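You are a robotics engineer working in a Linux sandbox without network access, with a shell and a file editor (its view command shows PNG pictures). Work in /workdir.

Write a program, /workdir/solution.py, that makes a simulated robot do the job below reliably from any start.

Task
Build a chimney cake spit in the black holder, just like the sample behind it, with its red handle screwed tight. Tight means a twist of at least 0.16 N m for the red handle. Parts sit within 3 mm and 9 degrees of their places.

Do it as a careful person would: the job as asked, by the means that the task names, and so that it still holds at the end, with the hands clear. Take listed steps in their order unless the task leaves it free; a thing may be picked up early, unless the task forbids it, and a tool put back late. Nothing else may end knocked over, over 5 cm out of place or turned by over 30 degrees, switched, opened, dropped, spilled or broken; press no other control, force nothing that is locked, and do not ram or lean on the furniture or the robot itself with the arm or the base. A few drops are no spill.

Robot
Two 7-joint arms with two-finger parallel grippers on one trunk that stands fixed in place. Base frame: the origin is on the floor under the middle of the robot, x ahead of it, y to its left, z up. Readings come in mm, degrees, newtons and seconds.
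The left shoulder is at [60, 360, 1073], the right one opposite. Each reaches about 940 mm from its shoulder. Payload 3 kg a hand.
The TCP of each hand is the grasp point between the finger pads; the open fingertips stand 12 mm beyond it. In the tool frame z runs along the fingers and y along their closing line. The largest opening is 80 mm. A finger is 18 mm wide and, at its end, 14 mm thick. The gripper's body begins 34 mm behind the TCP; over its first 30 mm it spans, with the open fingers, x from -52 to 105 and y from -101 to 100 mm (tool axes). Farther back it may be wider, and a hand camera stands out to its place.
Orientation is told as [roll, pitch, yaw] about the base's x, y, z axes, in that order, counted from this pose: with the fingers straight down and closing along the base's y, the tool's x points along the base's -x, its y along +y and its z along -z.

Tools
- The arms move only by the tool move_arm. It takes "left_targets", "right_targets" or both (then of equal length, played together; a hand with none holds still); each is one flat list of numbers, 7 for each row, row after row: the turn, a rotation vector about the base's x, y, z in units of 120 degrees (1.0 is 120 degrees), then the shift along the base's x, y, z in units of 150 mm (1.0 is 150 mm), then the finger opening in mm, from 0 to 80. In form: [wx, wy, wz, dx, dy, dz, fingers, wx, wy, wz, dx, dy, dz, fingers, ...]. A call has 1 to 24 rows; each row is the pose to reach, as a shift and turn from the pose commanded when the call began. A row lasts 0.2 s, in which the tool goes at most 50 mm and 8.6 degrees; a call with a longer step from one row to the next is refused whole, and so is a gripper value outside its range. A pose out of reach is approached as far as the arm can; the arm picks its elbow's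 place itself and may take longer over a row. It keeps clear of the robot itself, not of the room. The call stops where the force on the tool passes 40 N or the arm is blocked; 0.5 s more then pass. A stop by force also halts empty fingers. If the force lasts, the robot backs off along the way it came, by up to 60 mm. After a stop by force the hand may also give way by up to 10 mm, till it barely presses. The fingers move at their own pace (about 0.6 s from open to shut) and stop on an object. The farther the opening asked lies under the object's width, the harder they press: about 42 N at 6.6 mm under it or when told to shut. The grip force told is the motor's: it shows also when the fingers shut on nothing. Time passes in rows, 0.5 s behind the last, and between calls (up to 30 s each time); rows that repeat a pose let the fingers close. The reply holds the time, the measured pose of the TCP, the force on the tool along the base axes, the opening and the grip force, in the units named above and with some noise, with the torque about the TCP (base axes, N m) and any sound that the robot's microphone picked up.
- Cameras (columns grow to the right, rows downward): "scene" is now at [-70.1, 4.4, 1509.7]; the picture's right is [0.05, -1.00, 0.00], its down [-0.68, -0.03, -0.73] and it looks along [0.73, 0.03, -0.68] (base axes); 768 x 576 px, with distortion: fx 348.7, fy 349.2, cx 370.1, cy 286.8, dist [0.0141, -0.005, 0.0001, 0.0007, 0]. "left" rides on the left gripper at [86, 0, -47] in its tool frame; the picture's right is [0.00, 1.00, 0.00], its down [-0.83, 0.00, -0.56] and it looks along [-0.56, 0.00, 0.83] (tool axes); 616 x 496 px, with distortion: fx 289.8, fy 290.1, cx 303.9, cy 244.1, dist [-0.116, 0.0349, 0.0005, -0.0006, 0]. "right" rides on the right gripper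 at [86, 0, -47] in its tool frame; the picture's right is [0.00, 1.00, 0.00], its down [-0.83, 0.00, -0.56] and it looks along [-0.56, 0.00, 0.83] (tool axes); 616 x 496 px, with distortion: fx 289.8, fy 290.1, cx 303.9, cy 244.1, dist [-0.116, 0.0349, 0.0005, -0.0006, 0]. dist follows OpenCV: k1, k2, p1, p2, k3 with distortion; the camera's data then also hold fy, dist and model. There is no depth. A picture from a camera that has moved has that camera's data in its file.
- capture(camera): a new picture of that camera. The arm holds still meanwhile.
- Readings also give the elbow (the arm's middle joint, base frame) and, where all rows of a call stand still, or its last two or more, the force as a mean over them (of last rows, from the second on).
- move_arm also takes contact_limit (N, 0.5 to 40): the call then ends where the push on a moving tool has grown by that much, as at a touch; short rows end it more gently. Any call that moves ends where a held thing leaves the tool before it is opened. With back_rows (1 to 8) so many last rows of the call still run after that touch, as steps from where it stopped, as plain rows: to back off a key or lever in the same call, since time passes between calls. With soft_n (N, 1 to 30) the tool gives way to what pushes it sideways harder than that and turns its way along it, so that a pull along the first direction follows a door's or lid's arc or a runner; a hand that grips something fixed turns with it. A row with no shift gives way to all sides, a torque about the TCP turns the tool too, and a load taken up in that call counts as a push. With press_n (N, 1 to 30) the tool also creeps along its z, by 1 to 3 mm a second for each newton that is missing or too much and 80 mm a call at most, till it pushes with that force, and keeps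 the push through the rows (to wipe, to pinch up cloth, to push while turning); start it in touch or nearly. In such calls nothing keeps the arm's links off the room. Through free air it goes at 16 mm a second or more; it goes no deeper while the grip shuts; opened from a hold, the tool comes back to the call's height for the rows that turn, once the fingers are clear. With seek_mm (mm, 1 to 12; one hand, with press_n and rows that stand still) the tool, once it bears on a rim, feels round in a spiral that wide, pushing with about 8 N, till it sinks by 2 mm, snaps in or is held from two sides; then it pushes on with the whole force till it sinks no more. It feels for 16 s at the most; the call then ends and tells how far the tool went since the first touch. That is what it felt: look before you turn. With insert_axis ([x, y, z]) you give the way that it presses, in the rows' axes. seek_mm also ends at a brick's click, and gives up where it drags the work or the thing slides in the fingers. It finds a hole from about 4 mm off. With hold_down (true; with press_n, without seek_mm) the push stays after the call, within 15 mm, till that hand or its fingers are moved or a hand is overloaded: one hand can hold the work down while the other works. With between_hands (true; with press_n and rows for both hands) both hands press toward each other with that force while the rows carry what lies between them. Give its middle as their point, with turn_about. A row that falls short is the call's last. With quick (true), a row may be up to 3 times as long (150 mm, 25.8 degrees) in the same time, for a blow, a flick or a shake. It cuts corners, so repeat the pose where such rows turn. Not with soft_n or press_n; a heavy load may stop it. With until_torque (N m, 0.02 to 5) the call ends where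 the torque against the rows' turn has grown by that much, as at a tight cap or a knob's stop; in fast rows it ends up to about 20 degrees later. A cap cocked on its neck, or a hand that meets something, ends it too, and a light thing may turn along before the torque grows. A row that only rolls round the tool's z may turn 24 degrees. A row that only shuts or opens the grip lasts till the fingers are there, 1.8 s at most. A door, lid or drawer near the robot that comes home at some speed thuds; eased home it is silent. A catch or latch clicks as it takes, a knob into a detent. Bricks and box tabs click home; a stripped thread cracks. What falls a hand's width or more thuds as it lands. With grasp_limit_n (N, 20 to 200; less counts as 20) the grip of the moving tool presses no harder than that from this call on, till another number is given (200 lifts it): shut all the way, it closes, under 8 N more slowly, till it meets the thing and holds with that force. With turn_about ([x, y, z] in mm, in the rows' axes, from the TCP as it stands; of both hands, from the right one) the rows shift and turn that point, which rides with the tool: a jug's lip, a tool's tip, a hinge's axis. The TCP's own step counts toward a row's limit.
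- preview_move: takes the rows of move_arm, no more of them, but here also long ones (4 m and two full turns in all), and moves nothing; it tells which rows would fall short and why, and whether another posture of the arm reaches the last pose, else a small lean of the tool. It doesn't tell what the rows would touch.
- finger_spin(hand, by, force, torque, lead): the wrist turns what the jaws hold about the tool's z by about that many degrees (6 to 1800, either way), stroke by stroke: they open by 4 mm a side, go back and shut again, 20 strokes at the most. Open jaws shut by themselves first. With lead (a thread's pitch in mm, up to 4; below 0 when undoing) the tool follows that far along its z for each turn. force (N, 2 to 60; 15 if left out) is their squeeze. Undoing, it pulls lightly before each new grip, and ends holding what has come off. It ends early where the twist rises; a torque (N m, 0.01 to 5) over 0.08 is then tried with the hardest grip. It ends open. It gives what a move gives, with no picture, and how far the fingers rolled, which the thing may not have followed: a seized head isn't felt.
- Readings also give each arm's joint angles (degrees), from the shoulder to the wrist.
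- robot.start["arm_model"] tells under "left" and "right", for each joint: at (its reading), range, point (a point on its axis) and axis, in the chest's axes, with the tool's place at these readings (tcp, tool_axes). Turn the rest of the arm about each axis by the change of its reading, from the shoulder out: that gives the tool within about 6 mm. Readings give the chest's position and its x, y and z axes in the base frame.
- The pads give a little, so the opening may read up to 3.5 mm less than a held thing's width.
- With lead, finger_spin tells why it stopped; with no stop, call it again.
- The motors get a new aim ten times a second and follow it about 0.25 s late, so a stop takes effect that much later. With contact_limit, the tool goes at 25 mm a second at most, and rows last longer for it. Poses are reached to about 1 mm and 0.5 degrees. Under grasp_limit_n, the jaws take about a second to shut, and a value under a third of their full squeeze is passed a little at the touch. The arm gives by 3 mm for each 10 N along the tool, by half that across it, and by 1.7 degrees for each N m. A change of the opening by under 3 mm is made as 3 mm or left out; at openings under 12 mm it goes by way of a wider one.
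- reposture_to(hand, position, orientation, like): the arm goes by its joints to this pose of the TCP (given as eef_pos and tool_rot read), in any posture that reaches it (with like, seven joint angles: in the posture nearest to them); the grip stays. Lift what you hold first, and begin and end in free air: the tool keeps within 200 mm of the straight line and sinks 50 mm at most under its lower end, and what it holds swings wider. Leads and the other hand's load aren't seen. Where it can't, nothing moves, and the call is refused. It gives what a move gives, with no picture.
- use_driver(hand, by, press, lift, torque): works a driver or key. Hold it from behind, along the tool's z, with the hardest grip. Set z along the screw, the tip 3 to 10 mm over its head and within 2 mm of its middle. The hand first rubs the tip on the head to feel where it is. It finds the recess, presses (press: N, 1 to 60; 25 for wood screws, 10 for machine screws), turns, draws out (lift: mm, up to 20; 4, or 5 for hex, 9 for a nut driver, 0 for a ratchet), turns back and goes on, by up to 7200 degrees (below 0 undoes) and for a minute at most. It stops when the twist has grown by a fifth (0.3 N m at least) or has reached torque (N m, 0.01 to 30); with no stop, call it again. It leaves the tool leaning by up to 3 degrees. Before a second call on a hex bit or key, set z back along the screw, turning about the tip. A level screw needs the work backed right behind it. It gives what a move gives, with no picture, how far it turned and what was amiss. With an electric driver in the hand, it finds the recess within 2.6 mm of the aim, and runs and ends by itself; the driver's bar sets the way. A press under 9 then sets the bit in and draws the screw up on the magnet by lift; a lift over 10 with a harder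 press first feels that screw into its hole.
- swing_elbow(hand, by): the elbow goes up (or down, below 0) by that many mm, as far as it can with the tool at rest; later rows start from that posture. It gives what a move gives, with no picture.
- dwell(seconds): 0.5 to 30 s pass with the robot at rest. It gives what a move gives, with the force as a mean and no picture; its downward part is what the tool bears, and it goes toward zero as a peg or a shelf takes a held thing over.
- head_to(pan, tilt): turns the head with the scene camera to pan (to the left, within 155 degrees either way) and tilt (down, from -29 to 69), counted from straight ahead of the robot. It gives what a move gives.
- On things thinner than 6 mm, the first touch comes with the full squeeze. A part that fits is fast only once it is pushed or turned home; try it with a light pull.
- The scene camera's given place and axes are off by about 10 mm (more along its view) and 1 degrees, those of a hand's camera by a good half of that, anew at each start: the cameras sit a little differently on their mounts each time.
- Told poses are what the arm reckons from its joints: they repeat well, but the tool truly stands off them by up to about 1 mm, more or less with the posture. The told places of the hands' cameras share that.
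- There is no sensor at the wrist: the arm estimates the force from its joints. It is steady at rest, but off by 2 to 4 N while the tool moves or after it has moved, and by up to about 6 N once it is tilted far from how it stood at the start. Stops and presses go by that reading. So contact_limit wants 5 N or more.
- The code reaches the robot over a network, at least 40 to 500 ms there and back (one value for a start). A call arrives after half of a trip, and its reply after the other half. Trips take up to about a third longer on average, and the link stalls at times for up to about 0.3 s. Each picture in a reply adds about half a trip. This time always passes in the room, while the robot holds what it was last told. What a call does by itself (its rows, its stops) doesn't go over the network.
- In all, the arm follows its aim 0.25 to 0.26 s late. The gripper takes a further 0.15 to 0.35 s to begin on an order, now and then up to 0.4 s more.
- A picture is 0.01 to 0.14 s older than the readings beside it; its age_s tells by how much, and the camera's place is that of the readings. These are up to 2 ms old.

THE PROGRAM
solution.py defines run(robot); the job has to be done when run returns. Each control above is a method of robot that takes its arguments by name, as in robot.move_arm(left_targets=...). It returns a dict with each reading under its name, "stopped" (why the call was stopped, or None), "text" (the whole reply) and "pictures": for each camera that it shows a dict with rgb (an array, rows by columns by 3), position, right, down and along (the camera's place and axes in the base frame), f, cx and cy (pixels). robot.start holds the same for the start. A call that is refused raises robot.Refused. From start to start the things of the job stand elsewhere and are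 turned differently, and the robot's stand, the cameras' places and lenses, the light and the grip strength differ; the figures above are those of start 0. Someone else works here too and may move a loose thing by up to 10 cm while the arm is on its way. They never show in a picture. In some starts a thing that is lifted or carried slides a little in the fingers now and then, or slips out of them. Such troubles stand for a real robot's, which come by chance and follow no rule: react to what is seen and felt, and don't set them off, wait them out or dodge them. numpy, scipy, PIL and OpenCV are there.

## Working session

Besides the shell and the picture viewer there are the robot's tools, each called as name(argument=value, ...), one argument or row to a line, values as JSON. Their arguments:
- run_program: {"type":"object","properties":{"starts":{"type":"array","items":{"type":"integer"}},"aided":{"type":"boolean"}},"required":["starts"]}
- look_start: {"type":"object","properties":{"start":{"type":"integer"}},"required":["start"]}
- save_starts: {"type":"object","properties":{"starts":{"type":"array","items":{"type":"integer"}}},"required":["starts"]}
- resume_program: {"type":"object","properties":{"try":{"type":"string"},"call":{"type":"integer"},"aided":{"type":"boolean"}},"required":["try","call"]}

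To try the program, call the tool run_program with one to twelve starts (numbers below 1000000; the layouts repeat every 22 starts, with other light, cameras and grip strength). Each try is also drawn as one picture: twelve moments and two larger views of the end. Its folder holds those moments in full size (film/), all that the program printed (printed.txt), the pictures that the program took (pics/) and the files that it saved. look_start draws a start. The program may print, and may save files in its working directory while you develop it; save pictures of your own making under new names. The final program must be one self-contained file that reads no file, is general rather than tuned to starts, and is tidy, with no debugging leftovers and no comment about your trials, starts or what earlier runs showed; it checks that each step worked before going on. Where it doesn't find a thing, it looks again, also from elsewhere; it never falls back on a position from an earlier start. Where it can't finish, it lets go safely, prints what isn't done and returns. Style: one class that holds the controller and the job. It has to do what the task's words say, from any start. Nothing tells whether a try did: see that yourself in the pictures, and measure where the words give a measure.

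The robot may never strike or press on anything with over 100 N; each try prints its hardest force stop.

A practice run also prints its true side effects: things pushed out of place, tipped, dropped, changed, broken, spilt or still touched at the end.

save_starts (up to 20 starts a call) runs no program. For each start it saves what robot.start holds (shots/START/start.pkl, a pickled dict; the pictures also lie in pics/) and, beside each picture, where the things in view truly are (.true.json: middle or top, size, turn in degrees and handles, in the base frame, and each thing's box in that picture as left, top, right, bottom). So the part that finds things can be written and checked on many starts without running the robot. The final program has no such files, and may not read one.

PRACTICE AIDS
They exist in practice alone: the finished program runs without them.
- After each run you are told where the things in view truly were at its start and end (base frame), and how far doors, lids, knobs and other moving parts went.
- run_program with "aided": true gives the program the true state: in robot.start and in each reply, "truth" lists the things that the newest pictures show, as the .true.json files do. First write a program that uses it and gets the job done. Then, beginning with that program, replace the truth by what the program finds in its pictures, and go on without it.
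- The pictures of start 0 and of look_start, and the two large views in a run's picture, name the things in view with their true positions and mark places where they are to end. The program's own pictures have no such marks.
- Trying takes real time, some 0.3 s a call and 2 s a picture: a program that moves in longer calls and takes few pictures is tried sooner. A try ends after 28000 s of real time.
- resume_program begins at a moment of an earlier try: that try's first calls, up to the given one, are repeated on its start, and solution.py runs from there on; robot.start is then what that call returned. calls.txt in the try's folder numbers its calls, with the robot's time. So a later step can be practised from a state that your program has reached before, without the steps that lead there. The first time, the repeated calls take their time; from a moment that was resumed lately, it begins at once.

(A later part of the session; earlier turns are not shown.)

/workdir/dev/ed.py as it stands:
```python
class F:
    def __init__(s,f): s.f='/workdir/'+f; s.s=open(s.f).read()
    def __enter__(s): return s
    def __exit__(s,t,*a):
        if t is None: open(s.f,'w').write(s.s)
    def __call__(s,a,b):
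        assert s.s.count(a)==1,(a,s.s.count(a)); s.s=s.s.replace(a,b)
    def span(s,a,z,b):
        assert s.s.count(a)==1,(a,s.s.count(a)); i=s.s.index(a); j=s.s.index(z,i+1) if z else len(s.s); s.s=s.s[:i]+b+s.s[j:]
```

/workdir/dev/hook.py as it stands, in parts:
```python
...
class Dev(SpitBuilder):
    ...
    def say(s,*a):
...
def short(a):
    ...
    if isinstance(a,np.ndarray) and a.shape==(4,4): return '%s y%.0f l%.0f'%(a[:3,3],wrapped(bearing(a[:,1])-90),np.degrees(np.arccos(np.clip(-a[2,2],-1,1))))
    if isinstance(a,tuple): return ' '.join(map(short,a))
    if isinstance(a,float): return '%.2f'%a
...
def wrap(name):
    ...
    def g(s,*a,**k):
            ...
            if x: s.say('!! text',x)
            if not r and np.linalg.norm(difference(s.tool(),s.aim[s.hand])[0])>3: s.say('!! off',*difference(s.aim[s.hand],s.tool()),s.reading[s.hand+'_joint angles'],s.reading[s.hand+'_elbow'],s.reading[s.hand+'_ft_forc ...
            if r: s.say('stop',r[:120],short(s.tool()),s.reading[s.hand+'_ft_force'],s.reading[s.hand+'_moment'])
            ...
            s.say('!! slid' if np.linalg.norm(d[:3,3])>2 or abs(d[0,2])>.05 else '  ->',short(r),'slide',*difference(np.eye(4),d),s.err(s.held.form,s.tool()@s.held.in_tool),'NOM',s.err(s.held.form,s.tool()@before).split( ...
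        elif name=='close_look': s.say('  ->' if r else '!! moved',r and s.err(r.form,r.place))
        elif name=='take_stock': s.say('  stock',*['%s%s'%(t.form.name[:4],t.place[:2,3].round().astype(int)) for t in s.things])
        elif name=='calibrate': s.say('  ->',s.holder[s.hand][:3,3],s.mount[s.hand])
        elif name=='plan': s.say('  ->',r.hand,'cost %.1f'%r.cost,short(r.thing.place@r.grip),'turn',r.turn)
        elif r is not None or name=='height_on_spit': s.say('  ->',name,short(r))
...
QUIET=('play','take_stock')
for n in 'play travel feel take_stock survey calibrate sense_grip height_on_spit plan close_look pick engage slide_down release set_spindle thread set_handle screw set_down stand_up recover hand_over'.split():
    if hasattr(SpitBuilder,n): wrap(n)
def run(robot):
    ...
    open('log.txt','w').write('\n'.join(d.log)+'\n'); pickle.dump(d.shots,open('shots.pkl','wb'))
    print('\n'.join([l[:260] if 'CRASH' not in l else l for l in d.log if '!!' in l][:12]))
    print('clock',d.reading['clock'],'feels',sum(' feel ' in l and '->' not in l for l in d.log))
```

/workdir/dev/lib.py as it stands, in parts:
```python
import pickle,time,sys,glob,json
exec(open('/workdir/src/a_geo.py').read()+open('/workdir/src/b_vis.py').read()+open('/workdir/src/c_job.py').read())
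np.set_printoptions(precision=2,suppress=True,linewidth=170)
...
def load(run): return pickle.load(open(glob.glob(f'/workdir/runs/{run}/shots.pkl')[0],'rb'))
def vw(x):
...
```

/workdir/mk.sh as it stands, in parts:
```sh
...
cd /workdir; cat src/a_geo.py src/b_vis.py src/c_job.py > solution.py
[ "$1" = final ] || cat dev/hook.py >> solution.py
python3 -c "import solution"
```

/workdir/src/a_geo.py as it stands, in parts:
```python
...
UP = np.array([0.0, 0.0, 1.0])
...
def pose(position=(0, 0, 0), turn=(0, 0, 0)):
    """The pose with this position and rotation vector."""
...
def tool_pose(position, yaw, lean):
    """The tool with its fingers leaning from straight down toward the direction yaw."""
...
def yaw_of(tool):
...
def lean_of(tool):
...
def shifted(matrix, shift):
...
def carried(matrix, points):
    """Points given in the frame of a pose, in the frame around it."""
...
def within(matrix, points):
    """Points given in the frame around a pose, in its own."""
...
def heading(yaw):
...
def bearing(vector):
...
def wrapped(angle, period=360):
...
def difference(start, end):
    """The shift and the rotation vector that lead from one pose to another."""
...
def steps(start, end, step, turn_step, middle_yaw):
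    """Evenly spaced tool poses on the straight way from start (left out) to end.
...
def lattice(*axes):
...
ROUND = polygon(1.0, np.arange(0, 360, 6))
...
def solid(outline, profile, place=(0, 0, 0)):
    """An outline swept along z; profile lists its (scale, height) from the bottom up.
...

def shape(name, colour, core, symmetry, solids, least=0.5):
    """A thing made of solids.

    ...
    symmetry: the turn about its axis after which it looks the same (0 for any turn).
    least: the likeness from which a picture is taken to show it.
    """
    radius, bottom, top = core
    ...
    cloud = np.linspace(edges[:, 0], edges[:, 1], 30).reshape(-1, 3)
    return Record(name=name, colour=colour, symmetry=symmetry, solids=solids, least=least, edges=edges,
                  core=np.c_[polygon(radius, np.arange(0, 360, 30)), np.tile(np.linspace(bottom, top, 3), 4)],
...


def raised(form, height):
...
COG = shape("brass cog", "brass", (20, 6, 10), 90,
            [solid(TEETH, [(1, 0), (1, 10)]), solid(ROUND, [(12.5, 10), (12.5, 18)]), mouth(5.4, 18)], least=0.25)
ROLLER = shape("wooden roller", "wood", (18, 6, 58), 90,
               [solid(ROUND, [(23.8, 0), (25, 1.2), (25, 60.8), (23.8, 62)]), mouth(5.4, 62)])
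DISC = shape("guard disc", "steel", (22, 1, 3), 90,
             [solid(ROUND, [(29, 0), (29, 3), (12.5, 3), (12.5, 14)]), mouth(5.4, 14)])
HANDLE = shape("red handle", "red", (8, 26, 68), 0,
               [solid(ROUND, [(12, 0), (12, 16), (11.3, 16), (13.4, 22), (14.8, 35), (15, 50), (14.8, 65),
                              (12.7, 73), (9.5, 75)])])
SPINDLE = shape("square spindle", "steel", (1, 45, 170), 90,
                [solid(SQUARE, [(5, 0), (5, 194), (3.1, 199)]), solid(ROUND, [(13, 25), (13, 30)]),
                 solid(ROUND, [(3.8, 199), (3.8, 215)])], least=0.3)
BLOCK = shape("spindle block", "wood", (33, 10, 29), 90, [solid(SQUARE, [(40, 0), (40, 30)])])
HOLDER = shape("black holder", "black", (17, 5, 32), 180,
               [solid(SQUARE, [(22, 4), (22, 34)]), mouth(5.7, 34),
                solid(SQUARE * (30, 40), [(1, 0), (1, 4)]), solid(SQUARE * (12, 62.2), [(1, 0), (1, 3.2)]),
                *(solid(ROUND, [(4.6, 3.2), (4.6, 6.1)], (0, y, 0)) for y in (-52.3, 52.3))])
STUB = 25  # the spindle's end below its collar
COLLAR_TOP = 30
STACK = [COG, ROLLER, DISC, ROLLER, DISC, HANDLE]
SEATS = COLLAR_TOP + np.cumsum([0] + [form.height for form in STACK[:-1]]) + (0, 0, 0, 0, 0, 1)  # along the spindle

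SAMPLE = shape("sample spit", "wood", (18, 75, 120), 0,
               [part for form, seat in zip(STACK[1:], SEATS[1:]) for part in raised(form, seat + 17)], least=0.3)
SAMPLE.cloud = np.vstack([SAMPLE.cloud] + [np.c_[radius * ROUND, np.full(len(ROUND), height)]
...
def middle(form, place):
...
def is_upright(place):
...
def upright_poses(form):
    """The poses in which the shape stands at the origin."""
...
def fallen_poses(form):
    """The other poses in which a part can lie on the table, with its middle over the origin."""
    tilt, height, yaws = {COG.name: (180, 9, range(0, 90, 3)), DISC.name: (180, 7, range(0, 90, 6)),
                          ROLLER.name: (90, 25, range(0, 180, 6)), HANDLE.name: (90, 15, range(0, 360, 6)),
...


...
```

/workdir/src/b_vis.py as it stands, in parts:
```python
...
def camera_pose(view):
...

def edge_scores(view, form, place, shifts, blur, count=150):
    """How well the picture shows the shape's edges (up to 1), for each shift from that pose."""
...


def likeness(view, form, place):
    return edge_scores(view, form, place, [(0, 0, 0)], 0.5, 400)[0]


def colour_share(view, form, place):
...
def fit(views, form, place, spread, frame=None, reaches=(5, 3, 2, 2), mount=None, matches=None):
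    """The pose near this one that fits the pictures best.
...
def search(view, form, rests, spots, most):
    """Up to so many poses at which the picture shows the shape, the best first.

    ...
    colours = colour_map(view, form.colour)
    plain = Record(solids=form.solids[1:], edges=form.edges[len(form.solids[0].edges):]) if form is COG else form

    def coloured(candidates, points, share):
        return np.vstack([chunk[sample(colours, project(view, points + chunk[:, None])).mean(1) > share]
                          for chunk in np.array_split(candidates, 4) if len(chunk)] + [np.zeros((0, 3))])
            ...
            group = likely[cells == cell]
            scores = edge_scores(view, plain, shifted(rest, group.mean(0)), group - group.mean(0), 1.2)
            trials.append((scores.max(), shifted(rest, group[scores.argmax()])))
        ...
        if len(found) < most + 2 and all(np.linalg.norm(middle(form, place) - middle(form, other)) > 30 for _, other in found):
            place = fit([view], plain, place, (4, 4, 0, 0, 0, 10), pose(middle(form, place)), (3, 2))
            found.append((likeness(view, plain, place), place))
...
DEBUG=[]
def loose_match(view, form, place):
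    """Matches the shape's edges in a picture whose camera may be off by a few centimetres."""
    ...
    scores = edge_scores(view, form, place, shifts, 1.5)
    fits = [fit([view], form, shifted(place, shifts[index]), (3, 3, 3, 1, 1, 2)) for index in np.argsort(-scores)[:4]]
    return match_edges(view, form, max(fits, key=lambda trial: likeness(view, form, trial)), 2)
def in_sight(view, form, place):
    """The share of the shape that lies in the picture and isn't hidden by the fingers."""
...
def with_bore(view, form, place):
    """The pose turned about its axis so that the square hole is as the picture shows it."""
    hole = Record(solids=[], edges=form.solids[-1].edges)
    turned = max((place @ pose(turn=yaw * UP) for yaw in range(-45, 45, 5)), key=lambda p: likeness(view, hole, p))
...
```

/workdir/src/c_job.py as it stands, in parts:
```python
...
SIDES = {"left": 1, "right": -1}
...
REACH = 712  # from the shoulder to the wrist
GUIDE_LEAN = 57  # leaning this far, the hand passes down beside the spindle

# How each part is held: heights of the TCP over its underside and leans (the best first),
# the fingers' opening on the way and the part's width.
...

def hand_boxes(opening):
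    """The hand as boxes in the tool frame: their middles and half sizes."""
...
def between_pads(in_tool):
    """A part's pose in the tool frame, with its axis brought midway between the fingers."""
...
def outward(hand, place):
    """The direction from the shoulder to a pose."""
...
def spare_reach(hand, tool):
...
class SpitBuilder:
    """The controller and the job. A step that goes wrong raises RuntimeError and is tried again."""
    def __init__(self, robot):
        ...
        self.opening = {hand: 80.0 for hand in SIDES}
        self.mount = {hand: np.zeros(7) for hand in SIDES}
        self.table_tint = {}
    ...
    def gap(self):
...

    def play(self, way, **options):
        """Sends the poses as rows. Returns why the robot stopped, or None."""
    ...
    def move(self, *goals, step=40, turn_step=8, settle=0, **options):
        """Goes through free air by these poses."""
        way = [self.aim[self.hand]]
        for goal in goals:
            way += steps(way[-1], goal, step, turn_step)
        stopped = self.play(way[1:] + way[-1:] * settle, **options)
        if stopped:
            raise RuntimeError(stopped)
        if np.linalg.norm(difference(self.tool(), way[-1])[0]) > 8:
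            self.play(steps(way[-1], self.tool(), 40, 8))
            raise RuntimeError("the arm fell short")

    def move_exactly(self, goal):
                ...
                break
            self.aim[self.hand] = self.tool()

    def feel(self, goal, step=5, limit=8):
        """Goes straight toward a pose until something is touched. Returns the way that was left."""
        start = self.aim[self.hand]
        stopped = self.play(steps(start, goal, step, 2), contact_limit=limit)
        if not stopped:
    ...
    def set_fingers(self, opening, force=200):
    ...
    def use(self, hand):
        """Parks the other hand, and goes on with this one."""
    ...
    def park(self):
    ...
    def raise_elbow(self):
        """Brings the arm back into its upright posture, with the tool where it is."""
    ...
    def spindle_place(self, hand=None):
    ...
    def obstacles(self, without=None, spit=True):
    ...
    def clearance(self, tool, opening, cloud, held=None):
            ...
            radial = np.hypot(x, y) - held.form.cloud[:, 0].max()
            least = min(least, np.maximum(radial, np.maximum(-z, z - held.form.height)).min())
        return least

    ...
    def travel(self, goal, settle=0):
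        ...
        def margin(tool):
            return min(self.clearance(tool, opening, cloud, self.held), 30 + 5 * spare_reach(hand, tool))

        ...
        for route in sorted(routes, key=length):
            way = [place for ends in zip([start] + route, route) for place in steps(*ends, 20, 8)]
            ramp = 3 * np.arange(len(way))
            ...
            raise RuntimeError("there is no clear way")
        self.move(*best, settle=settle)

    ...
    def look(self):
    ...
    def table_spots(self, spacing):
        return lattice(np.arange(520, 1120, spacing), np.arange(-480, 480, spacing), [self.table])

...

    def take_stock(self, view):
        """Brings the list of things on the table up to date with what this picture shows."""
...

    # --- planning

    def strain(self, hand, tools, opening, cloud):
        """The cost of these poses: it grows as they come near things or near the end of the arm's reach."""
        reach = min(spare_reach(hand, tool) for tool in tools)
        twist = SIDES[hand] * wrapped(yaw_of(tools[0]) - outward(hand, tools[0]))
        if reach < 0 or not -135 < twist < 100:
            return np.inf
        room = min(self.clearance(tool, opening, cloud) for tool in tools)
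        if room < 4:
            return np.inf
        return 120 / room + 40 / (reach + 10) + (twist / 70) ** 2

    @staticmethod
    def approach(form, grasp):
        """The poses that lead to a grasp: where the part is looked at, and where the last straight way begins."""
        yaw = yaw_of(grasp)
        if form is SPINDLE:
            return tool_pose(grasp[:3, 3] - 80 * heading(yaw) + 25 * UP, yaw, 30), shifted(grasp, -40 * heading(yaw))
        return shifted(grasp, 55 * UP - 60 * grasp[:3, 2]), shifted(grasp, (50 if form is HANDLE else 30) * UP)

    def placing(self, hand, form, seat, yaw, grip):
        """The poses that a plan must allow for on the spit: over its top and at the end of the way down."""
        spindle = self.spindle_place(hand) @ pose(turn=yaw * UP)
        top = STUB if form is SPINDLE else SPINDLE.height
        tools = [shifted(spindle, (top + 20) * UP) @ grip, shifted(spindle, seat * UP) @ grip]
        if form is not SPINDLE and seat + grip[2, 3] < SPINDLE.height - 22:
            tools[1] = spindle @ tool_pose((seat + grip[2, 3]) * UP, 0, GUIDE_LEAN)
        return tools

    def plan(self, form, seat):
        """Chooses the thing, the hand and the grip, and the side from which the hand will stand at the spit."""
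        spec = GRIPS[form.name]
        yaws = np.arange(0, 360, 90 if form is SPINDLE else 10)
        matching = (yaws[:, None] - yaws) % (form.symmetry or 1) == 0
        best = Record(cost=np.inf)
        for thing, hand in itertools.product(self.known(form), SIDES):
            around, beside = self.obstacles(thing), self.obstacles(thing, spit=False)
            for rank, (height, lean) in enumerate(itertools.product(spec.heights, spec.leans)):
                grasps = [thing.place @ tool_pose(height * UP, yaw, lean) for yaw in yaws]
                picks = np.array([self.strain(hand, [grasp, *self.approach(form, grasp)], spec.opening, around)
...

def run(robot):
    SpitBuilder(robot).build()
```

View /workdir/dev/a.png

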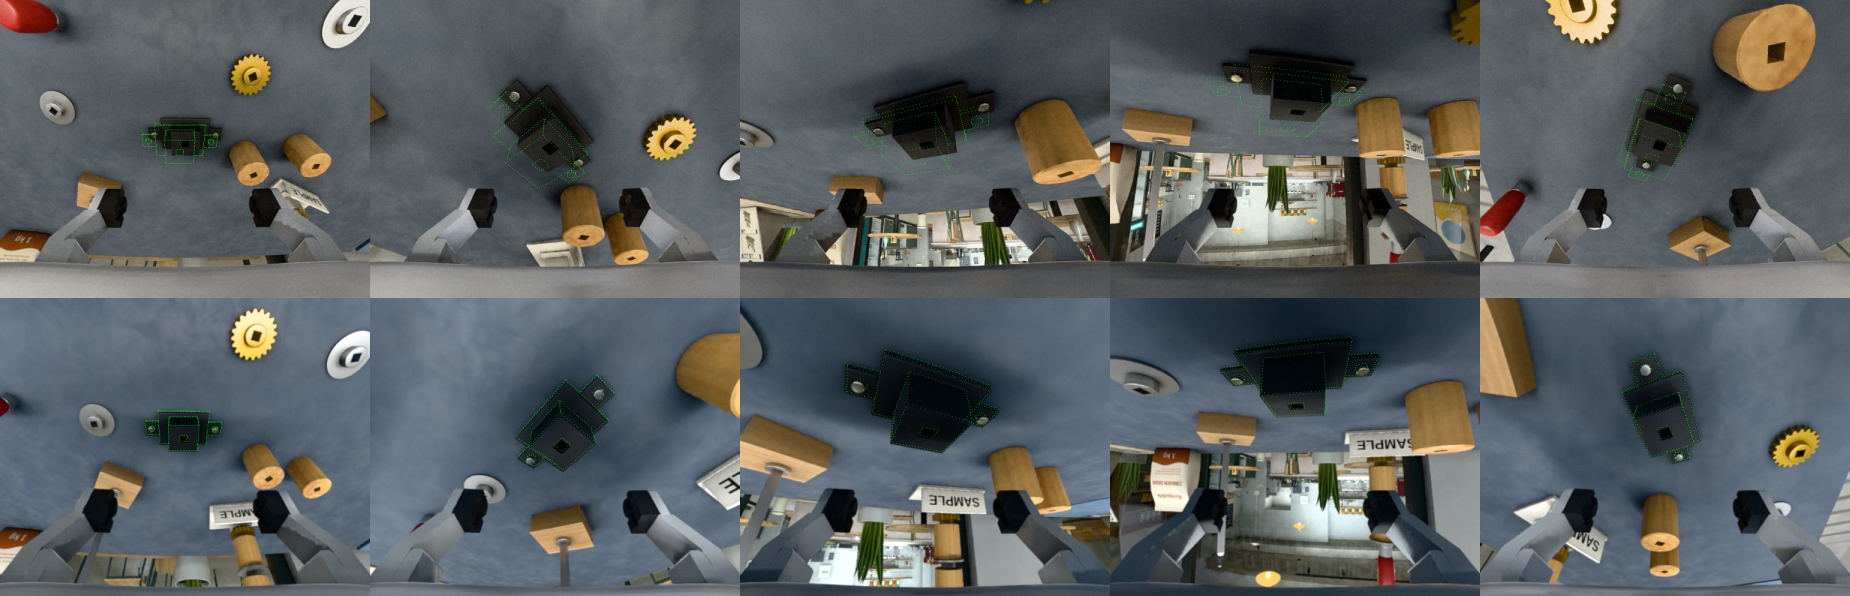

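```bash
cd /workdir && python3 - <<'E'
exec(open('dev/ed.py').read())
with F('src/a_geo.py') as f:
    f("solids, least=0.5):","solids, least=0.5, blur=0.5):")
    f("    least: the likeness from which a picture is taken to show it.\n","    least: the likeness from which a picture, blurred by so many pixels, is taken to show it.\n")
    f("least=least, edges=edges,","least=least, blur=blur, edges=edges,")
    f("ROLLER = shape(","""SMOOTH_COG = shape(COG.name, "brass", (20, 6, 10), 90,  # as it looks from afar
                   [solid(ROUND, [(26.3, 0), (26.3, 10)]), *COG.solids[1:]], least=0.4, blur=2.5)
ROLLER = shape(""")
    f("COG.name: (180, 9, range(0, 90, 3))","COG.name: (180, 9, range(0, 90, 6))")
    f("raised(form, seat + 17)], least=0.3)","raised(form, seat + 17)], least=0.4)")
    f("(3.8, 215)])], least=0.3)","(3.8, 215)])], least=0.25)")
with F('src/b_vis.py') as f:
    f.span("    plain = Record(","\n    def coloured","")
    f.s=f.s.replace("view, plain,","view, form,").replace("[view], plain,","[view], form,")
    f("group - group.mean(0), 1.2)","group - group.mean(0), max(form.blur, 1.2))")
    f("[(0, 0, 0)], 0.5, 400)","[(0, 0, 0)], form.blur, 400)")
    f("hole = Record(solids=[], edges=form.solids[-1].edges)","hole = Record(solids=[], edges=form.solids[-1].edges, blur=0.5)")
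with F('src/c_job.py') as f:
    f.span("# How each part is held","def hand_boxes",'''# How each part is held: heights of the TCP over its underside and leans (the best first), the height
# when it lies on its side, the fingers' opening on the way, and the part's width.
GRIPS = {
    SPINDLE.name: Record(heights=(110, 130), leans=(56,), lying=105, opening=40, width=10),
    COG.name: Record(heights=(25.5,), leans=(20, 10, 30), opening=45, width=25),
    DISC.name: Record(heights=(18.3,), leans=(20, 10, 28), opening=45, width=25),
    ROLLER.name: Record(heights=(44, 54), leans=(30, 20, 40, 48), lying=40, opening=72, width=50),
    HANDLE.name: Record(heights=(49,), leans=(25, 15, 35, 45), lying=42, opening=52, width=30),
}


''')
    f("np.zeros(7)","np.zeros(6)")
    f("    def play(self, way",'''    def way(self, poses, step, turn_step):
        """The poses, a step apart, that lead from the first of these through the others."""
        return [place for ends in zip(poses, poses[1:]) for place in steps(*ends, step, turn_step, -65 * SIDES[self.hand])]

    def play(self, way''')
    f.span("        way = [self.aim[self.hand]]\n","        if stopped:","""        way = self.way([self.aim[self.hand], *goals], step, turn_step)
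        stopped = self.play(way + way[-1:] * settle, **options)
""")
    f("            self.play(steps(way[-1], self.tool(), 40, 8))\n","            self.aim[self.hand] = self.tool()\n")
    f("self.play(steps(start, goal, step, 2), contact_limit=limit)","self.play(self.way([start, goal], step, 2), contact_limit=limit)")
    f("way = [place for ends in zip([start] + route, route) for place in steps(*ends, 20, 8)]","way = self.way([start] + route, 20, 8)")
    f("self.move(*best, settle=settle)","self.move(*best, step=25 if self.held else 45, settle=settle)")
    f("""            return min(self.clearance(tool, opening, cloud, self.held), 30 + 5 * spare_reach(hand, tool))""",
      """            return min(self.clearance(tool, opening, cloud, self.held), self.headroom(tool), 30 + 5 * spare_reach(hand, tool))""")
    f("""            least = min(least, np.maximum(radial, np.maximum(-z, z - held.form.height)).min())
""","""            least = min(least, np.maximum(radial, np.maximum(-z, z - held.form.height)).min(),
                        carried(tool @ held.in_tool, held.form.cloud)[:, 2].min() - self.table)
""")
    f("np.arange(520, 1120, spacing)","np.arange(520, 1100, spacing)")
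    f.span("    def take_stock","    # --- planning",'''    def take_stock(self, view, fallen=None):
        """Brings the list of things on the table up to date with what this picture shows.

        Parts of the shape fallen are also looked for on their side or on their head.
        """
        eye, spots = camera_pose(view)[:3, 3], self.table_spots(3)
        spots = spots[np.linalg.norm(spots - eye, axis=1) < 2.2 * (eye[2] - self.table)]
        for form in (HOLDER, SAMPLE, BLOCK, SPINDLE, COG, ROLLER, DISC, HANDLE):
            count = self.loose_count(form)
            if count == 0 or (form is HOLDER and self.holder) or (form is SAMPLE and self.built):
                continue
            if form is SPINDLE:
                stands = [fit([view], form, block.place @ pose((BLOCK.height - STUB) * UP), (1, 1, 0, 0, 0, 0), reaches=(3, 2))
                          for block in self.known(BLOCK) if block.view is view]
                places = [place for place in stands if likeness(view, form, place) > form.least]
            else:
                places = search(view, SMOOTH_COG if form is COG else form, upright_poses(form), spots, count)
            if form is fallen and len(places) < count:
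                places += search(view, SMOOTH_COG if form is COG else form, fallen_poses(form), spots, 1)
            found = [Record(form=form, view=view, place=with_bore(view, form, place)) for place in places
                     if in_sight(view, form, place) > (0.9 if form.height < 100 else 0.4)]
            kept = [thing for thing in self.known(form)
                    if all(np.linalg.norm(thing.place[:2, 3] - new.place[:2, 3]) > 45 for new in found)
                    and not self.is_gone(view, thing)]
            self.things = [thing for thing in self.things if thing.form is not form] + (found + kept)[:count]

    @staticmethod
    def is_gone(view, thing):
        """Whether the picture shows that a loose thing has left its place."""
        form, place = thing.form, thing.place
        return (form.name in GRIPS and in_sight(view, form, place) > 0.95 and likeness(view, form, place) < 0.15
                and (form.colour == "steel" or colour_share(view, form, place) < 0.3))

    def loose_count(self, form):
        return max(sum(part is form for part in STACK), 1) - sum(part is form for part, _ in self.built)

    def survey(self, hand, spot=SURVEYS[0], fallen=None):
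        """Looks over the table from above."""
        x, y, yaw = spot
        self.use(hand)
        self.opening[hand] = 80.0
        self.travel(tool_pose((x, y * SIDES[hand], self.table + 320), yaw * SIDES[hand], 8), settle=2)
        self.take_stock(self.look(), fallen)
        self.raise_elbow()

    def find(self, form):
        """Looks from one place after the other until such a thing is known to be on the table."""
        for spot in SURVEYS:
            for hand in sorted(SIDES, key=lambda name: name != self.hand):
                if len(self.known(form)) >= self.loose_count(form):
                    return
                self.survey(hand, spot, form if form.name in GRIPS else None)
        if not self.known(form):
            raise RuntimeError(f"the {form.name} is not to be seen")

    def calibrate(self):
        """Measures the holder, and the place of the hand's camera, from several sides."""
        hand, holder, views = self.hand, self.known(HOLDER)[0], []
        self.mount[hand][:] = 0
        for distance, yaw, lean in ((260, 0, 0), (160, 50, 0), (120, -20, 25), (130, 10, 45), (160, -70, 0)):
            target = holder.place[:3, 3] + (30 + 0.5 * lean) * UP
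            self.travel(self.viewpoint(target, distance, yaw * SIDES[hand], lean), settle=3)
            views.append(self.look())
        place = fit(views, HOLDER, holder.place, (10, 10, 10, 0, 0, 5), reaches=(20, 3, 2, 2), mount=self.mount[hand],
                    matches=[loose_match(view, HOLDER, holder.place) for view in views])
        if min(likeness(view, HOLDER, place) for view in views) < 0.25:
            raise RuntimeError("the holder could not be measured")
        self.holder[hand] = holder.place = place
        self.table = np.mean([place[2, 3] for place in self.holder.values()])

    def sense_grip(self):
        """Looks whether the part has slid or tipped in the fingers, and takes that into account."""
        held, form, tool, view = self.held, self.held.form, self.tool(), self.look()
        if not self.is_holding():
            raise RuntimeError(f"the {form.name} has left the fingers")
        expected = tool @ held.in_tool
        slides = lattice(np.arange(-10, 11), np.arange(-36, 13)) @ [np.cross(tool[:3, 1], UP), UP]
        trials = []
        for tip in np.arange(-24, 25, 1.5):
            place = tool @ pose(turn=(0, tip, 0)) @ held.in_tool
            scores = edge_scores(view, form, place, slides, 1.2, 300)
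            trials.append((scores.max(), shifted(place, slides[scores.argmax()])))
        fits = [fit([view], form, place, (2, 0.3, 2, 0.3, 3, 0.3), tool, (4, 3, 2))
                for _, place in sorted(trials, key=lambda trial: -trial[0])[:4]]
        slid = max(fits, key=lambda trial: likeness(view, form, trial))
        still = fit([view], form, expected, (0.3, 0.3, 0.3, 0.3, 0, 0.3), tool, (4, 3, 2))
        if likeness(view, form, slid) > likeness(view, form, still) + 0.1 or np.linalg.norm(difference(still, expected)[0]) > 2.5:
            held.in_tool = between_pads(np.linalg.inv(tool) @ slid)
        return likeness(view, form, slid), likeness(view, form, still)

    def height_over_seat(self, form, seat):
        """Looks at a part's seat. Returns how far over it the part is seen, or None if it isn't there."""
        seated = shifted(self.spindle_place(), seat * UP)
        form = SMOOTH_COG if form is COG else form
        self.opening[self.hand] = 80.0
        for aside in (0, 35, -35):
            target = seated[:3, 3] + min(form.height / 2, 60) * UP
            self.travel(self.viewpoint(target, 190, outward(self.hand, seated) + aside, 25), settle=2)
            view = self.look()
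            lifts = np.outer(np.arange(-4, 9, 0.5), UP)
            place = shifted(seated, lifts[edge_scores(view, form, seated, lifts, max(form.blur, 1.2), 300).argmax()])
            place = fit([view], form, place, (0.7, 0.7, 3, 0, 0, 0), reaches=(3, 2))
            DEBUG.append((likeness(view, form, place), colour_share(view, form, place)))
            if likeness(view, form, place) > 0.35 and (form.colour == "steel" or colour_share(view, form, place) > 0.6):
                return place[2, 3] - seated[2, 3]
        return None

''')
    f("GUIDE_LEAN = 57  #","SURVEYS = ((610, 160, 0), (660, 330, -25), (560, 60, 30), (690, 120, 0))  # x, y outward and yaw of the hand\nGUIDE_LEAN = 57  #")
    f.span("    # --- planning",None,'''    # --- planning

    def strain(self, hand, tools, opening, cloud):
        """The cost of these poses: it grows as they come near things or near the ends of the arm's ranges."""
        reach = min(spare_reach(hand, tool) for tool in tools)
        twist = wrapped(SIDES[hand] * (yaw_of(tools[0]) - outward(hand, tools[0])) + 45) - 45
        if reach < 0 or not -190 < twist < 100:
            return np.inf
        room = min(self.clearance(tool, opening, cloud) for tool in tools)
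        if room < 4:
            return np.inf
        return 120 / room + 40 / (reach + 10) + (twist / 70) ** 2

    @staticmethod
    def approach(thing, grasp):
        """The poses that lead to a grasp: where the part is looked at, and where the last straight way begins."""
        if not is_upright(thing.place):
            return shifted(grasp, 100 * UP), shifted(grasp, 50 * UP)
        if thing.form is SPINDLE:
            ahead = heading(yaw_of(grasp))
            return tool_pose(grasp[:3, 3] - 80 * ahead + 30 * UP, yaw_of(grasp), 28), shifted(grasp, -40 * ahead)
        return shifted(grasp, 60 * UP - 60 * grasp[:3, 2]), shifted(grasp, 50 * UP)

    def grips(self, thing):
        """The ways to take hold of a thing, the best first, each as the tool's poses at different yaws in its frame."""
        spec = GRIPS[thing.form.name]
        if is_upright(thing.place):
            yaws = np.arange(0, 360, 90 if thing.form is SPINDLE else 10)
            return [[tool_pose(height * UP, yaw, lean) for yaw in yaws]
                    for height, lean in itertools.product(spec.heights, spec.leans)]
        upward = thing.place[2, :3]
        lift = max(self.table + 17 - carried(thing.place, spec.lying * UP)[2], 0)
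        return [[tool_pose(spec.lying * UP + lift * upward, bearing(-upward), lean)] for lean in (56, 48)]

    def pick_cost(self, hand, thing, grip, cloud):
        grasp = thing.place @ grip
        if self.headroom(grasp) < 5:
            return np.inf
        return self.strain(hand, [grasp, *self.approach(thing, grasp)], GRIPS[thing.form.name].opening, cloud)

    def place_cost(self, hand, form, seat, grip, cloud):
        """The cost of holding a part so over the spit, and at the end of its way down."""
        spindle, opening = self.spindle_place(hand), GRIPS[form.name].opening
        over = shifted(spindle, ((STUB if form is SPINDLE else SPINDLE.height) + 35) * UP) @ grip
        low = shifted(spindle, seat * UP) @ grip
        twist = wrapped(yaw_of(over) - outward(hand, over))
        if abs(twist) > 70:
            return np.inf
        if form is SPINDLE or seat + grip[2, 3] > SPINDLE.height - 22:
            return self.strain(hand, [over, low], opening, cloud) + (twist / 35) ** 2
        guided = self.strain(hand, [over, tool_pose(low[:3, 3], yaw_of(low), GUIDE_LEAN)], opening, cloud)
        return min(guided, 20 + self.strain(hand, [over], opening, cloud)) + (twist / 35) ** 2

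    def plan(self, things, seat):
        """Chooses the thing, the hand, the grip and the part's turn on the spit. None if nothing will do."""
        form, best = things[0].form, None
        for thing, hand in itertools.product(things, SIDES):
            around, beside = self.obstacles(thing), self.obstacles(thing, spit=False)
            for rank, grips in enumerate(self.grips(thing)):
                for grip in grips:
                    cost = self.pick_cost(hand, thing, grip, around) + 0.5 * rank + 0.5 * (hand != self.hand)
                    for turn in range(0, 360, form.symmetry or 20):
                        if cost < (best.cost - 2.5 if best else np.inf):
                            total = cost + self.place_cost(hand, form, seat, pose(turn=turn * UP) @ grip, beside)
                            if total < (best.cost if best else np.inf):
                                best = Record(cost=total, thing=thing, hand=hand, grip=grip, turn=turn, aside=None)
        return best

    def plan_aside(self, thing):
        """Plans to lay a fallen part down where, and how, a hand can take it up for the spit. None if nothing will do."""
        form, cloud, best = thing.form, self.obstacles(thing), None
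        centre, final = middle(form, thing.place), self.grips(thing)[0][0]
        point = carried(thing.place, final[:3, 3])
        for hand, yaw, lean in itertools.product(SIDES, (0, 180), (0, 12, 25, -12, -25, -40)):
            grip = np.linalg.inv(thing.place) @ tool_pose(point, bearing(thing.place[:, 2]) + yaw, lean)
            cost = self.pick_cost(hand, thing, grip, cloud)
            for x, y, turn in lattice((600, 660, 720), np.arange(120, 400, 65) * SIDES[hand], range(0, 360, 30)):
                if cost < (best.cost - 5 if best else np.inf):
                    aside = Record(form=form, place=pose((x, y, centre[2]), turn * UP) @ shifted(thing.place, -centre))
                    outline = carried(aside.place, np.outer(np.linspace(0, form.height, 8), UP))
                    if outline[:, 0].min() > 565 and np.linalg.norm(outline[:, None] - cloud, axis=2).min() > 45:
                        total = cost + self.pick_cost(hand, aside, grip, cloud) + self.pick_cost(hand, aside, final, cloud)
                        if total < (best.cost if best else np.inf):
                            best = Record(cost=total, thing=thing, hand=hand, grip=grip, turn=0, aside=aside.place)
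        return best

    # --- handling

    def is_holding(self):
        return self.held is not None and abs(self.gap() - GRIPS[self.held.form.name].width) < 5

    def close_look(self, thing):
        """A thing that the hand stands over, measured exactly; None if it is no longer as it was."""
        view, form = self.look(), thing.form
        self.things = [other for other in self.things if other is not thing]
        self.take_stock(view, None if is_upright(thing.place) else form)
        for now in self.known(form):
            if now.view is view and np.linalg.norm(middle(form, now.place) - middle(form, thing.place)) < 10:
                alike = [now.place @ pose(turn=yaw * UP) for yaw in range(0, 360, form.symmetry or 1)]
                place = min(alike, key=lambda trial: np.linalg.norm(trial - thing.place))
                now.place = fit([view], form, place, (1, 1, 0, 0, 0, 0), pose(place[:3, 3]), (3, 2))
                if np.linalg.norm(difference(thing.place, now.place)[1]) < 12:
                    return now
        return None

    def take(self, plan):
        """Takes the planned thing up. Returns False if it has been moved meanwhile."""
        form, spec = plan.thing.form, GRIPS[plan.thing.form.name]
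        self.use(plan.hand)
        self.opening[self.hand] = spec.opening
        self.travel(self.approach(plan.thing, plan.thing.place @ plan.grip)[0], settle=3)
        thing = self.close_look(plan.thing)
        if thing is None or self.clearance(thing.place @ plan.grip, spec.opening, self.obstacles(thing)) < 2:
            return False
        grasp = thing.place @ plan.grip
        hover, near = self.approach(thing, grasp)
        self.move(near, step=25, settle=1)
        if self.feel(grasp) < 2:
            self.set_fingers(0)
            self.held = Record(form=form, in_tool=between_pads(np.linalg.inv(self.tool()) @ thing.place),
                               home=thing.place, turn=plan.turn, engaged=False)
        if not self.is_holding():
            self.held = None
            self.set_fingers(spec.opening)
            self.move(near, hover, step=25, settle=2)
            self.close_look(thing)
            return False
        self.things = [other for other in self.things if other is not thing]
        self.move(shifted(grasp, 55 * UP), step=10)
        return True

    def pick(self, form, seat):
        """Gets such a part from the table into the hand, held as the spit needs it."""
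        for _ in range(7):
            self.find(form)
            plan = self.plan(self.known(form), seat)
            for thing in self.known(form):
                if plan is None and not is_upright(thing.place):
                    plan = self.plan_aside(thing)
            if plan is None:
                self.things = [thing for thing in self.things if thing.form is not form]
                raise RuntimeError(f"no hand can get at the {form.name}")
            if self.take(plan):
                if plan.aside is None:
                    return
                self.set_down(plan.aside)
        raise RuntimeError(f"the {form.name} could not be taken up")

    def release(self):
        """Lets go and backs off."""
        self.set_fingers(GRIPS[self.held.form.name].opening)
        self.held = None
        tool = self.aim[self.hand]
        back = 50 * np.clip(lean_of(tool) / 20, 0, 1) * heading(yaw_of(tool))
        self.move(tool_pose(tool[:3, 3] + 45 * UP - back, yaw_of(tool), min(lean_of(tool), 38)), step=15)

    def set_down(self, place):
        """Puts the held part down at that pose."""
        tool = place @ np.linalg.inv(self.held.in_tool)
        self.travel(shifted(tool, 50 * UP), settle=2)
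        self.feel(tool, step=3)
        self.release()

    def holding_at(self, height, offset=(0, 0, 0)):
        """The tool's pose that puts the held part at this height on the spindle's axis."""
        place = self.spindle_place() @ pose(height * UP, self.held.turn * UP)
        return shifted(place, offset) @ np.linalg.inv(self.held.in_tool)

    def engage(self, rim, pitch):
        """Brings the held part over its counterpart and feels for the way in, on a grid of that pitch.

        rim is the part's height when the two just touch. Returns the offset at which it went in.
        """
        self.travel(self.holding_at(rim + 35), settle=3)
        ahead, unsure = heading(yaw_of(self.aim[self.hand])), True
        grid = sorted(lattice(range(-4, 5), range(-3, 4)), key=lambda cell: np.hypot(cell[0], 1.4 * cell[1]))
        for count, cell in enumerate(grid[:33], 1):
            offset = pitch * (cell[0] * ahead + cell[1] * np.cross(UP, ahead))
            if unsure:
                self.sense_grip()
                self.move(self.holding_at(rim + 20, offset), step=15)
                if self.feel(self.holding_at(rim + 3, offset), step=3, limit=7) > 1:
                    self.move(self.holding_at(rim + 35, offset), step=15, settle=3)
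                    continue
            self.move_exactly(self.holding_at(rim + 3, offset))
            left = self.feel(self.holding_at(rim - 6, offset), step=1, limit=6)
            if left < 2:
                self.held.engaged = True
                return offset
            unsure = count % 7 == 0 or left > 8
            self.move(self.holding_at(rim + (30 if unsure else 3), offset), step=15, settle=3 * unsure)
        raise RuntimeError(f"the {self.held.form.name} did not go on")

    def pass_taper(self, height, offset):
        """Lowers the engaged part to that height, turning it to and fro where its square hole catches."""
        turn = self.held.turn
        for twist in (0, 10, -10, 20, -20, 30, -30, 40, -40):
            self.held.turn = turn + twist
            goal = self.holding_at(height, offset)
            if twist:
                self.move(shifted(self.aim[self.hand], 5 * UP))
                self.move(shifted(goal, (self.aim[self.hand][2, 3] - goal[2, 3]) * UP), turn_step=4)
            if height + self.feel(goal, step=3) < TAPER - 4:
                return
        raise RuntimeError(f"the {self.held.form.name} does not pass the taper")

    def guide_down(self, seat):
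        """Leads the threaded part down to its seat, or as far as there is room for the hand."""
        form, tool = self.held.form, self.aim[self.hand]
        part = tool @ self.held.in_tool
        way = part[2, 3] - self.spindle_place()[2, 3] - seat
        if way < 3:
            return
        # The spindle keeps the part level while the lightly shut pads swivel on it.
        top = max(tool[2, 3] - part[2, 3] - form.height, -5)
        pivot = pose(within(tool, tool[:3, 3] - (top + 13) / 2 * UP))
        self.move(tool @ pivot @ pose(turn=(0, lean_of(tool) - GUIDE_LEAN, 0)) @ np.linalg.inv(pivot),
                  turn_step=3, grasp_limit_n=20)
        low, cloud = self.aim[self.hand], self.obstacles(spit=False)
        for _ in range(int(way)):
            lower = shifted(low, -UP)
            if self.headroom(lower) < 3 or self.clearance(lower, GRIPS[form.name].opening, cloud) < 6:
                break
            low = lower
        for limit in (8, 14, 20):
            if self.feel(low, limit=limit) < 12:
                break

    def put_on(self, form, seat):
        """Takes the held part to its place on the holder and lets go of it."""
        if form is SPINDLE:
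            self.feel(self.holding_at(seat - 1, self.engage(STUB, 0.9)), step=3)
        elif form is HANDLE:
            self.feel(self.holding_at(seat + 4, self.engage(SPINDLE.height, 3.0)), step=1, limit=6)
        else:
            offset = self.engage(SPINDLE.height, 2.0)
            grip_height = np.linalg.inv(self.held.in_tool)[2, 3]
            self.pass_taper(max(SPINDLE.height - 22 - grip_height, seat), offset)
            self.guide_down(seat)
        self.release()

    def roll(self, angle, turn_step=20, sink=0.0, **options):
        """Turns the hand about its fingers' direction. Returns why it stopped, or None."""
        start, count = self.aim[self.hand], int(abs(angle) / turn_step) + 1
        way = [start @ pose(share * sink * UP, share * angle * UP) for share in np.arange(1, count + 1) / count]
        return self.play(way, **options)

    def screw(self, seat):
        """Turns the handle home from above, stroke by stroke, until it withstands the twist."""
        spindle, spec = self.spindle_place(), GRIPS[HANDLE.name]
        over = tool_pose(spindle[:3, 3] + (seat + 53) * UP, outward(self.hand, spindle), 1.5)
        leaning = tool_pose(over[:3, 3], yaw_of(over), 25)
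        self.opening[self.hand] = spec.opening
        self.travel(leaning @ pose(-65 * UP))
        self.move(leaning, over, step=20)

        def stroke(begin, angle, depth, force, **options):
            first = shifted(over, -depth * UP) @ pose(turn=begin * UP)
            self.roll(wrapped(yaw_of(self.aim[self.hand]) - yaw_of(over)) + begin)
            self.move(first, settle=1)
            self.set_fingers(0, force)
            if abs(self.gap() - spec.width) > 5:
                raise RuntimeError("the handle is not between the fingers")
            stopped = self.roll(angle, **options)
            if stopped and "torque" not in stopped:
                raise RuntimeError(stopped)
            return stopped

        for count in range(14):
            depth = min(0.5 * count, 4)
            if stroke(-90, 170, depth, 25, sink=0.5, until_torque=0.25):
                self.set_fingers(spec.opening)
                if stroke(-20, 40, depth, 36, turn_step=2, until_torque=0.4):
                    self.roll(-6, turn_step=2)  # takes the spindle back to the middle of its play in the holder
                    self.set_fingers(spec.opening)
                    self.move(over, leaning, leaning @ pose(-65 * UP), step=20)
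                    return
            self.set_fingers(spec.opening)
        raise RuntimeError("the handle does not get tight")

    def let_go_safely(self):
        """After a setback: frees the hand without dropping anything, and lifts it."""
        if self.is_holding() and self.held.engaged:
            self.release()
        elif self.is_holding():
            self.move(shifted(self.aim[self.hand], 15 * UP), step=10)
            self.set_down(self.held.home)
        else:
            self.held = None
            self.set_fingers(max(self.opening[self.hand], 55))
            self.robot.dwell(seconds=2)

    # --- the job

    def prepare(self):
        """Gets a first view of the table, and has each hand measure the holder."""
        self.use("right")
        for hand in SIDES:
            self.survey(hand)
        self.find(HOLDER)
        for hand in ("right", "left"):
            self.use(hand)
            self.calibrate()
            self.survey(hand)

    def install(self, form, seat):
        """Gets one part into its place and checks that it is there; tries again after a setback."""
        lift = None
        for _ in range(7):
            fast = form is not HANDLE
            try:
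                if lift is None:
                    self.pick(form, seat)
                    self.put_on(form, seat)
                elif form is HANDLE:
                    self.screw(seat)
                    fast = True
            except RuntimeError as setback:
                print(f"Setback with the {form.name}: {setback}")
                self.let_go_safely()
            if lift is None:
                self.built.append((form, seat))
            lift = self.height_over_seat(form, seat)
            if lift is None:
                self.built.pop()
            self.survey(self.hand, fallen=form if lift is None else None)
            if lift is not None and lift < 2.5 and fast:
                return
        raise RuntimeError(f"the {form.name} could not be put in its place")

    def build(self):
        self.prepare()
        for form, seat in [(SPINDLE, 0), *zip(STACK, SEATS)]:
            self.install(form, seat)
        self.park()


def run(robot):
    SpitBuilder(robot).build()
''')
with F('src/a_geo.py') as f:
    f("COLLAR_TOP = 30\n","COLLAR_TOP = 30\nTAPER = 194  # where its square begins to narrow\n")
with F('dev/hook.py') as f:
    f("height_on_spit plan close_look pick engage slide_down release set_spindle thread set_handle screw set_down stand_up recover hand_over","height_over_seat plan plan_aside close_look take pick engage pass_taper guide_down release put_on install screw set_down let_go_safely turn_over")
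    f("elif name=='plan': s.say('  ->',r.hand,'cost %.1f'%r.cost,short(r.thing.place@r.grip),'turn',r.turn)","elif name.startswith('plan'): s.say(*(('  ->' if is_upright(r.thing.place) else '!! fallen '+name,r.hand,'cost %.1f'%r.cost,short(r.thing.place@r.grip),'turn',r.turn) if r else ['!! no plan']))\n        elif name=='height_over_seat': s.say('  -> seat' if r is not None else '!! not on spit',a[0].name,short(r),short(DEBUG[-1]))\n        elif name=='take': s.say('  -> took' if r else '!! take failed',a[0].thing.form.name)\n        elif name=='engage': s.say('!! pecked' if r.any() else '  -> in',s.held.form.name,r)")
    f("'  ->' if r else '!! moved'","'  ->' if r else '  -> moved'")
    f("    if isinstance(a,tuple)","    if isinstance(a,(tuple,list))")
    f("s.aim[s.hand])[0])>3:","s.aim[s.hand])[0])>6:")
    f("def run(robot):\n","def run(robot):\n    global print\n    print=lambda *a:None\n")
    f("    print('\\n'.join([l[:260]","    del print\n    print('\\n'.join([' '.join(l.split())[:200]")
E
./mk.sh; python3 - <<'E'
exec(open('/workdir/dev/lib.py').read())
class R: start=pickle.load(open('shots/0/start.pkl','rb'))
b=SpitBuilder(R); S=load('021_start0'); b.hand='left'
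for i in (0,1,7,13):
    t=time.time(); b.take_stock(vw(S[i]),SPINDLE); print([(t.form.name[:4],t.place[:2,3].round(),round(bearing(t.place[:,0]))) for t in b.things],time.time()-t)
b.holder=S[0]['holder']
for f,s in [(SPINDLE,0),*zip(STACK,SEATS)]:
    t=time.time(); p=b.plan(b.known(f),s); g=p.thing.place@p.grip; print(f.name,p.hand,p.cost,g[:3,3],yaw_of(g),lean_of(g),time.time()-t)
for f in (SPINDLE,ROLLER,HANDLE):
  for r in fallen_poses(f)[::len(fallen_poses(f))//4]:
    th=Record(form=f,place=shifted(r,(860,-280,740))); t=time.time(); p=b.plan([th],48); q=p or b.plan_aside(th)
    print(f.name,round(bearing(r[:,2])),p and p.cost,q and q.cost,round(time.time()-t,1))
E
```

```text
[('blac', array([770.,   1.]), 0), ('samp', array([1059.,  102.]), 26), ('spin', array([ 877., -103.]), 15), ('squa', array([ 877., -103.]), -30), ('bras', array([676., 129.]), -2), ('wood', array([775., 145.]), 73), ('wood', array([801., 227.]), 57), ('guar', array([707., 266.]), 54), ('guar', array([ 724., -177.]), 49)] 2.9830780029296875
[('blac', array([769.,  -0.]), 0), ('samp', array([1059.,  102.]), 26), ('spin', array([ 877., -104.]), 15), ('squa', array([ 876., -104.]), -26), ('bras', array([675., 128.]), 92), ('wood', array([775., 145.]), 74), ('wood', array([801., 226.]), 56), ('guar', array([ 724., -178.]), 49), ('guar', array([706., 266.]), 58), ('red ', array([ 646., -255.]), -24)] 3.278935432434082
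[('blac', array([770.,   1.]), 0), ('samp', array([1059.,  102.]), -31), ('spin', array([ 877., -103.]), 15), ('squa', array([ 876., -103.]), -30), ('bras', array([675., 128.]), 1), ('wood', array([775., 145.]), 75), ('wood', array([801., 227.]), 55), ('guar', array([707., 266.]), 54), ('guar', array([ 724., -177.]), 50), ('red ', array([ 646., -255.]), -24)] 2.017936944961548
[('blac', array([769.,  -0.]), 1), ('samp', array([1059.,  102.]), -31), ('spin', array([ 876., -104.]), 15), ('squa', array([ 876., -104.]), -31), ('bras', array([674., 127.]), 88), ('wood', array([774., 144.]), 72), ('wood', array([800., 225.]), 55), ('guar', array([ 723., -178.]), 48), ('guar', array([706., 265.]), 53), ('red ', array([ 646., -255.]), -26)] 2.2653870582580566
square spindle right 7.601150436226892 [ 875.68 -104.35  855.  ] 58.8836516662856 56.00000000000001 0.011337995529174805
brass cog left 10.570623296135865 [674.14 127.39 765.5 ] -11.512983089748161 20.00000000000001 0.26485586166381836
wooden roller left 8.776701567018435 [774.4  144.03 784.  ] 41.523908961370324 20.00000000000001 0.3583967685699463
guard disc left 6.61509406212509 [705.55 264.58 758.3 ] -47.142619289382765 20.00000000000001 0.22248530387878418
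wooden roller left 8.002819515493414 [800.45 225.15 784.  ] -74.5906812476412 29.999999999999996 0.3689281940460205
guard disc left 6.61509406212509 [705.55 264.58 758.3 ] -47.142619289382765 20.00000000000001 0.20867681503295898
red handle right 5.962048496804941 [ 645.8 -254.6  789. ] 4.435169182775127 25.000000000000004 0.10831975936889648
square spindle 0 None 14.0265741115849 0.2
square spindle 90 None None 0.0
square spindle 180 14.718646701626104 14.718646701626104 0.0
square spindle -90 None None 0.0
wooden roller 0 None 11.261330325156916 0.4
wooden roller 42 None 10.342822705320964 0.4
wooden roller 84 None None 0.0
wooden roller 126 11.618840188576971 11.618840188576971 0.0
wooden roller 168 14.715884955387999 14.715884955387999 0.0
red handle 0 None 12.599899594539473 0.4
red handle 90 None None 0.0
red handle 180 13.751244708185839 13.751244708185839 0.0
red handle -90 None None 0.0
```

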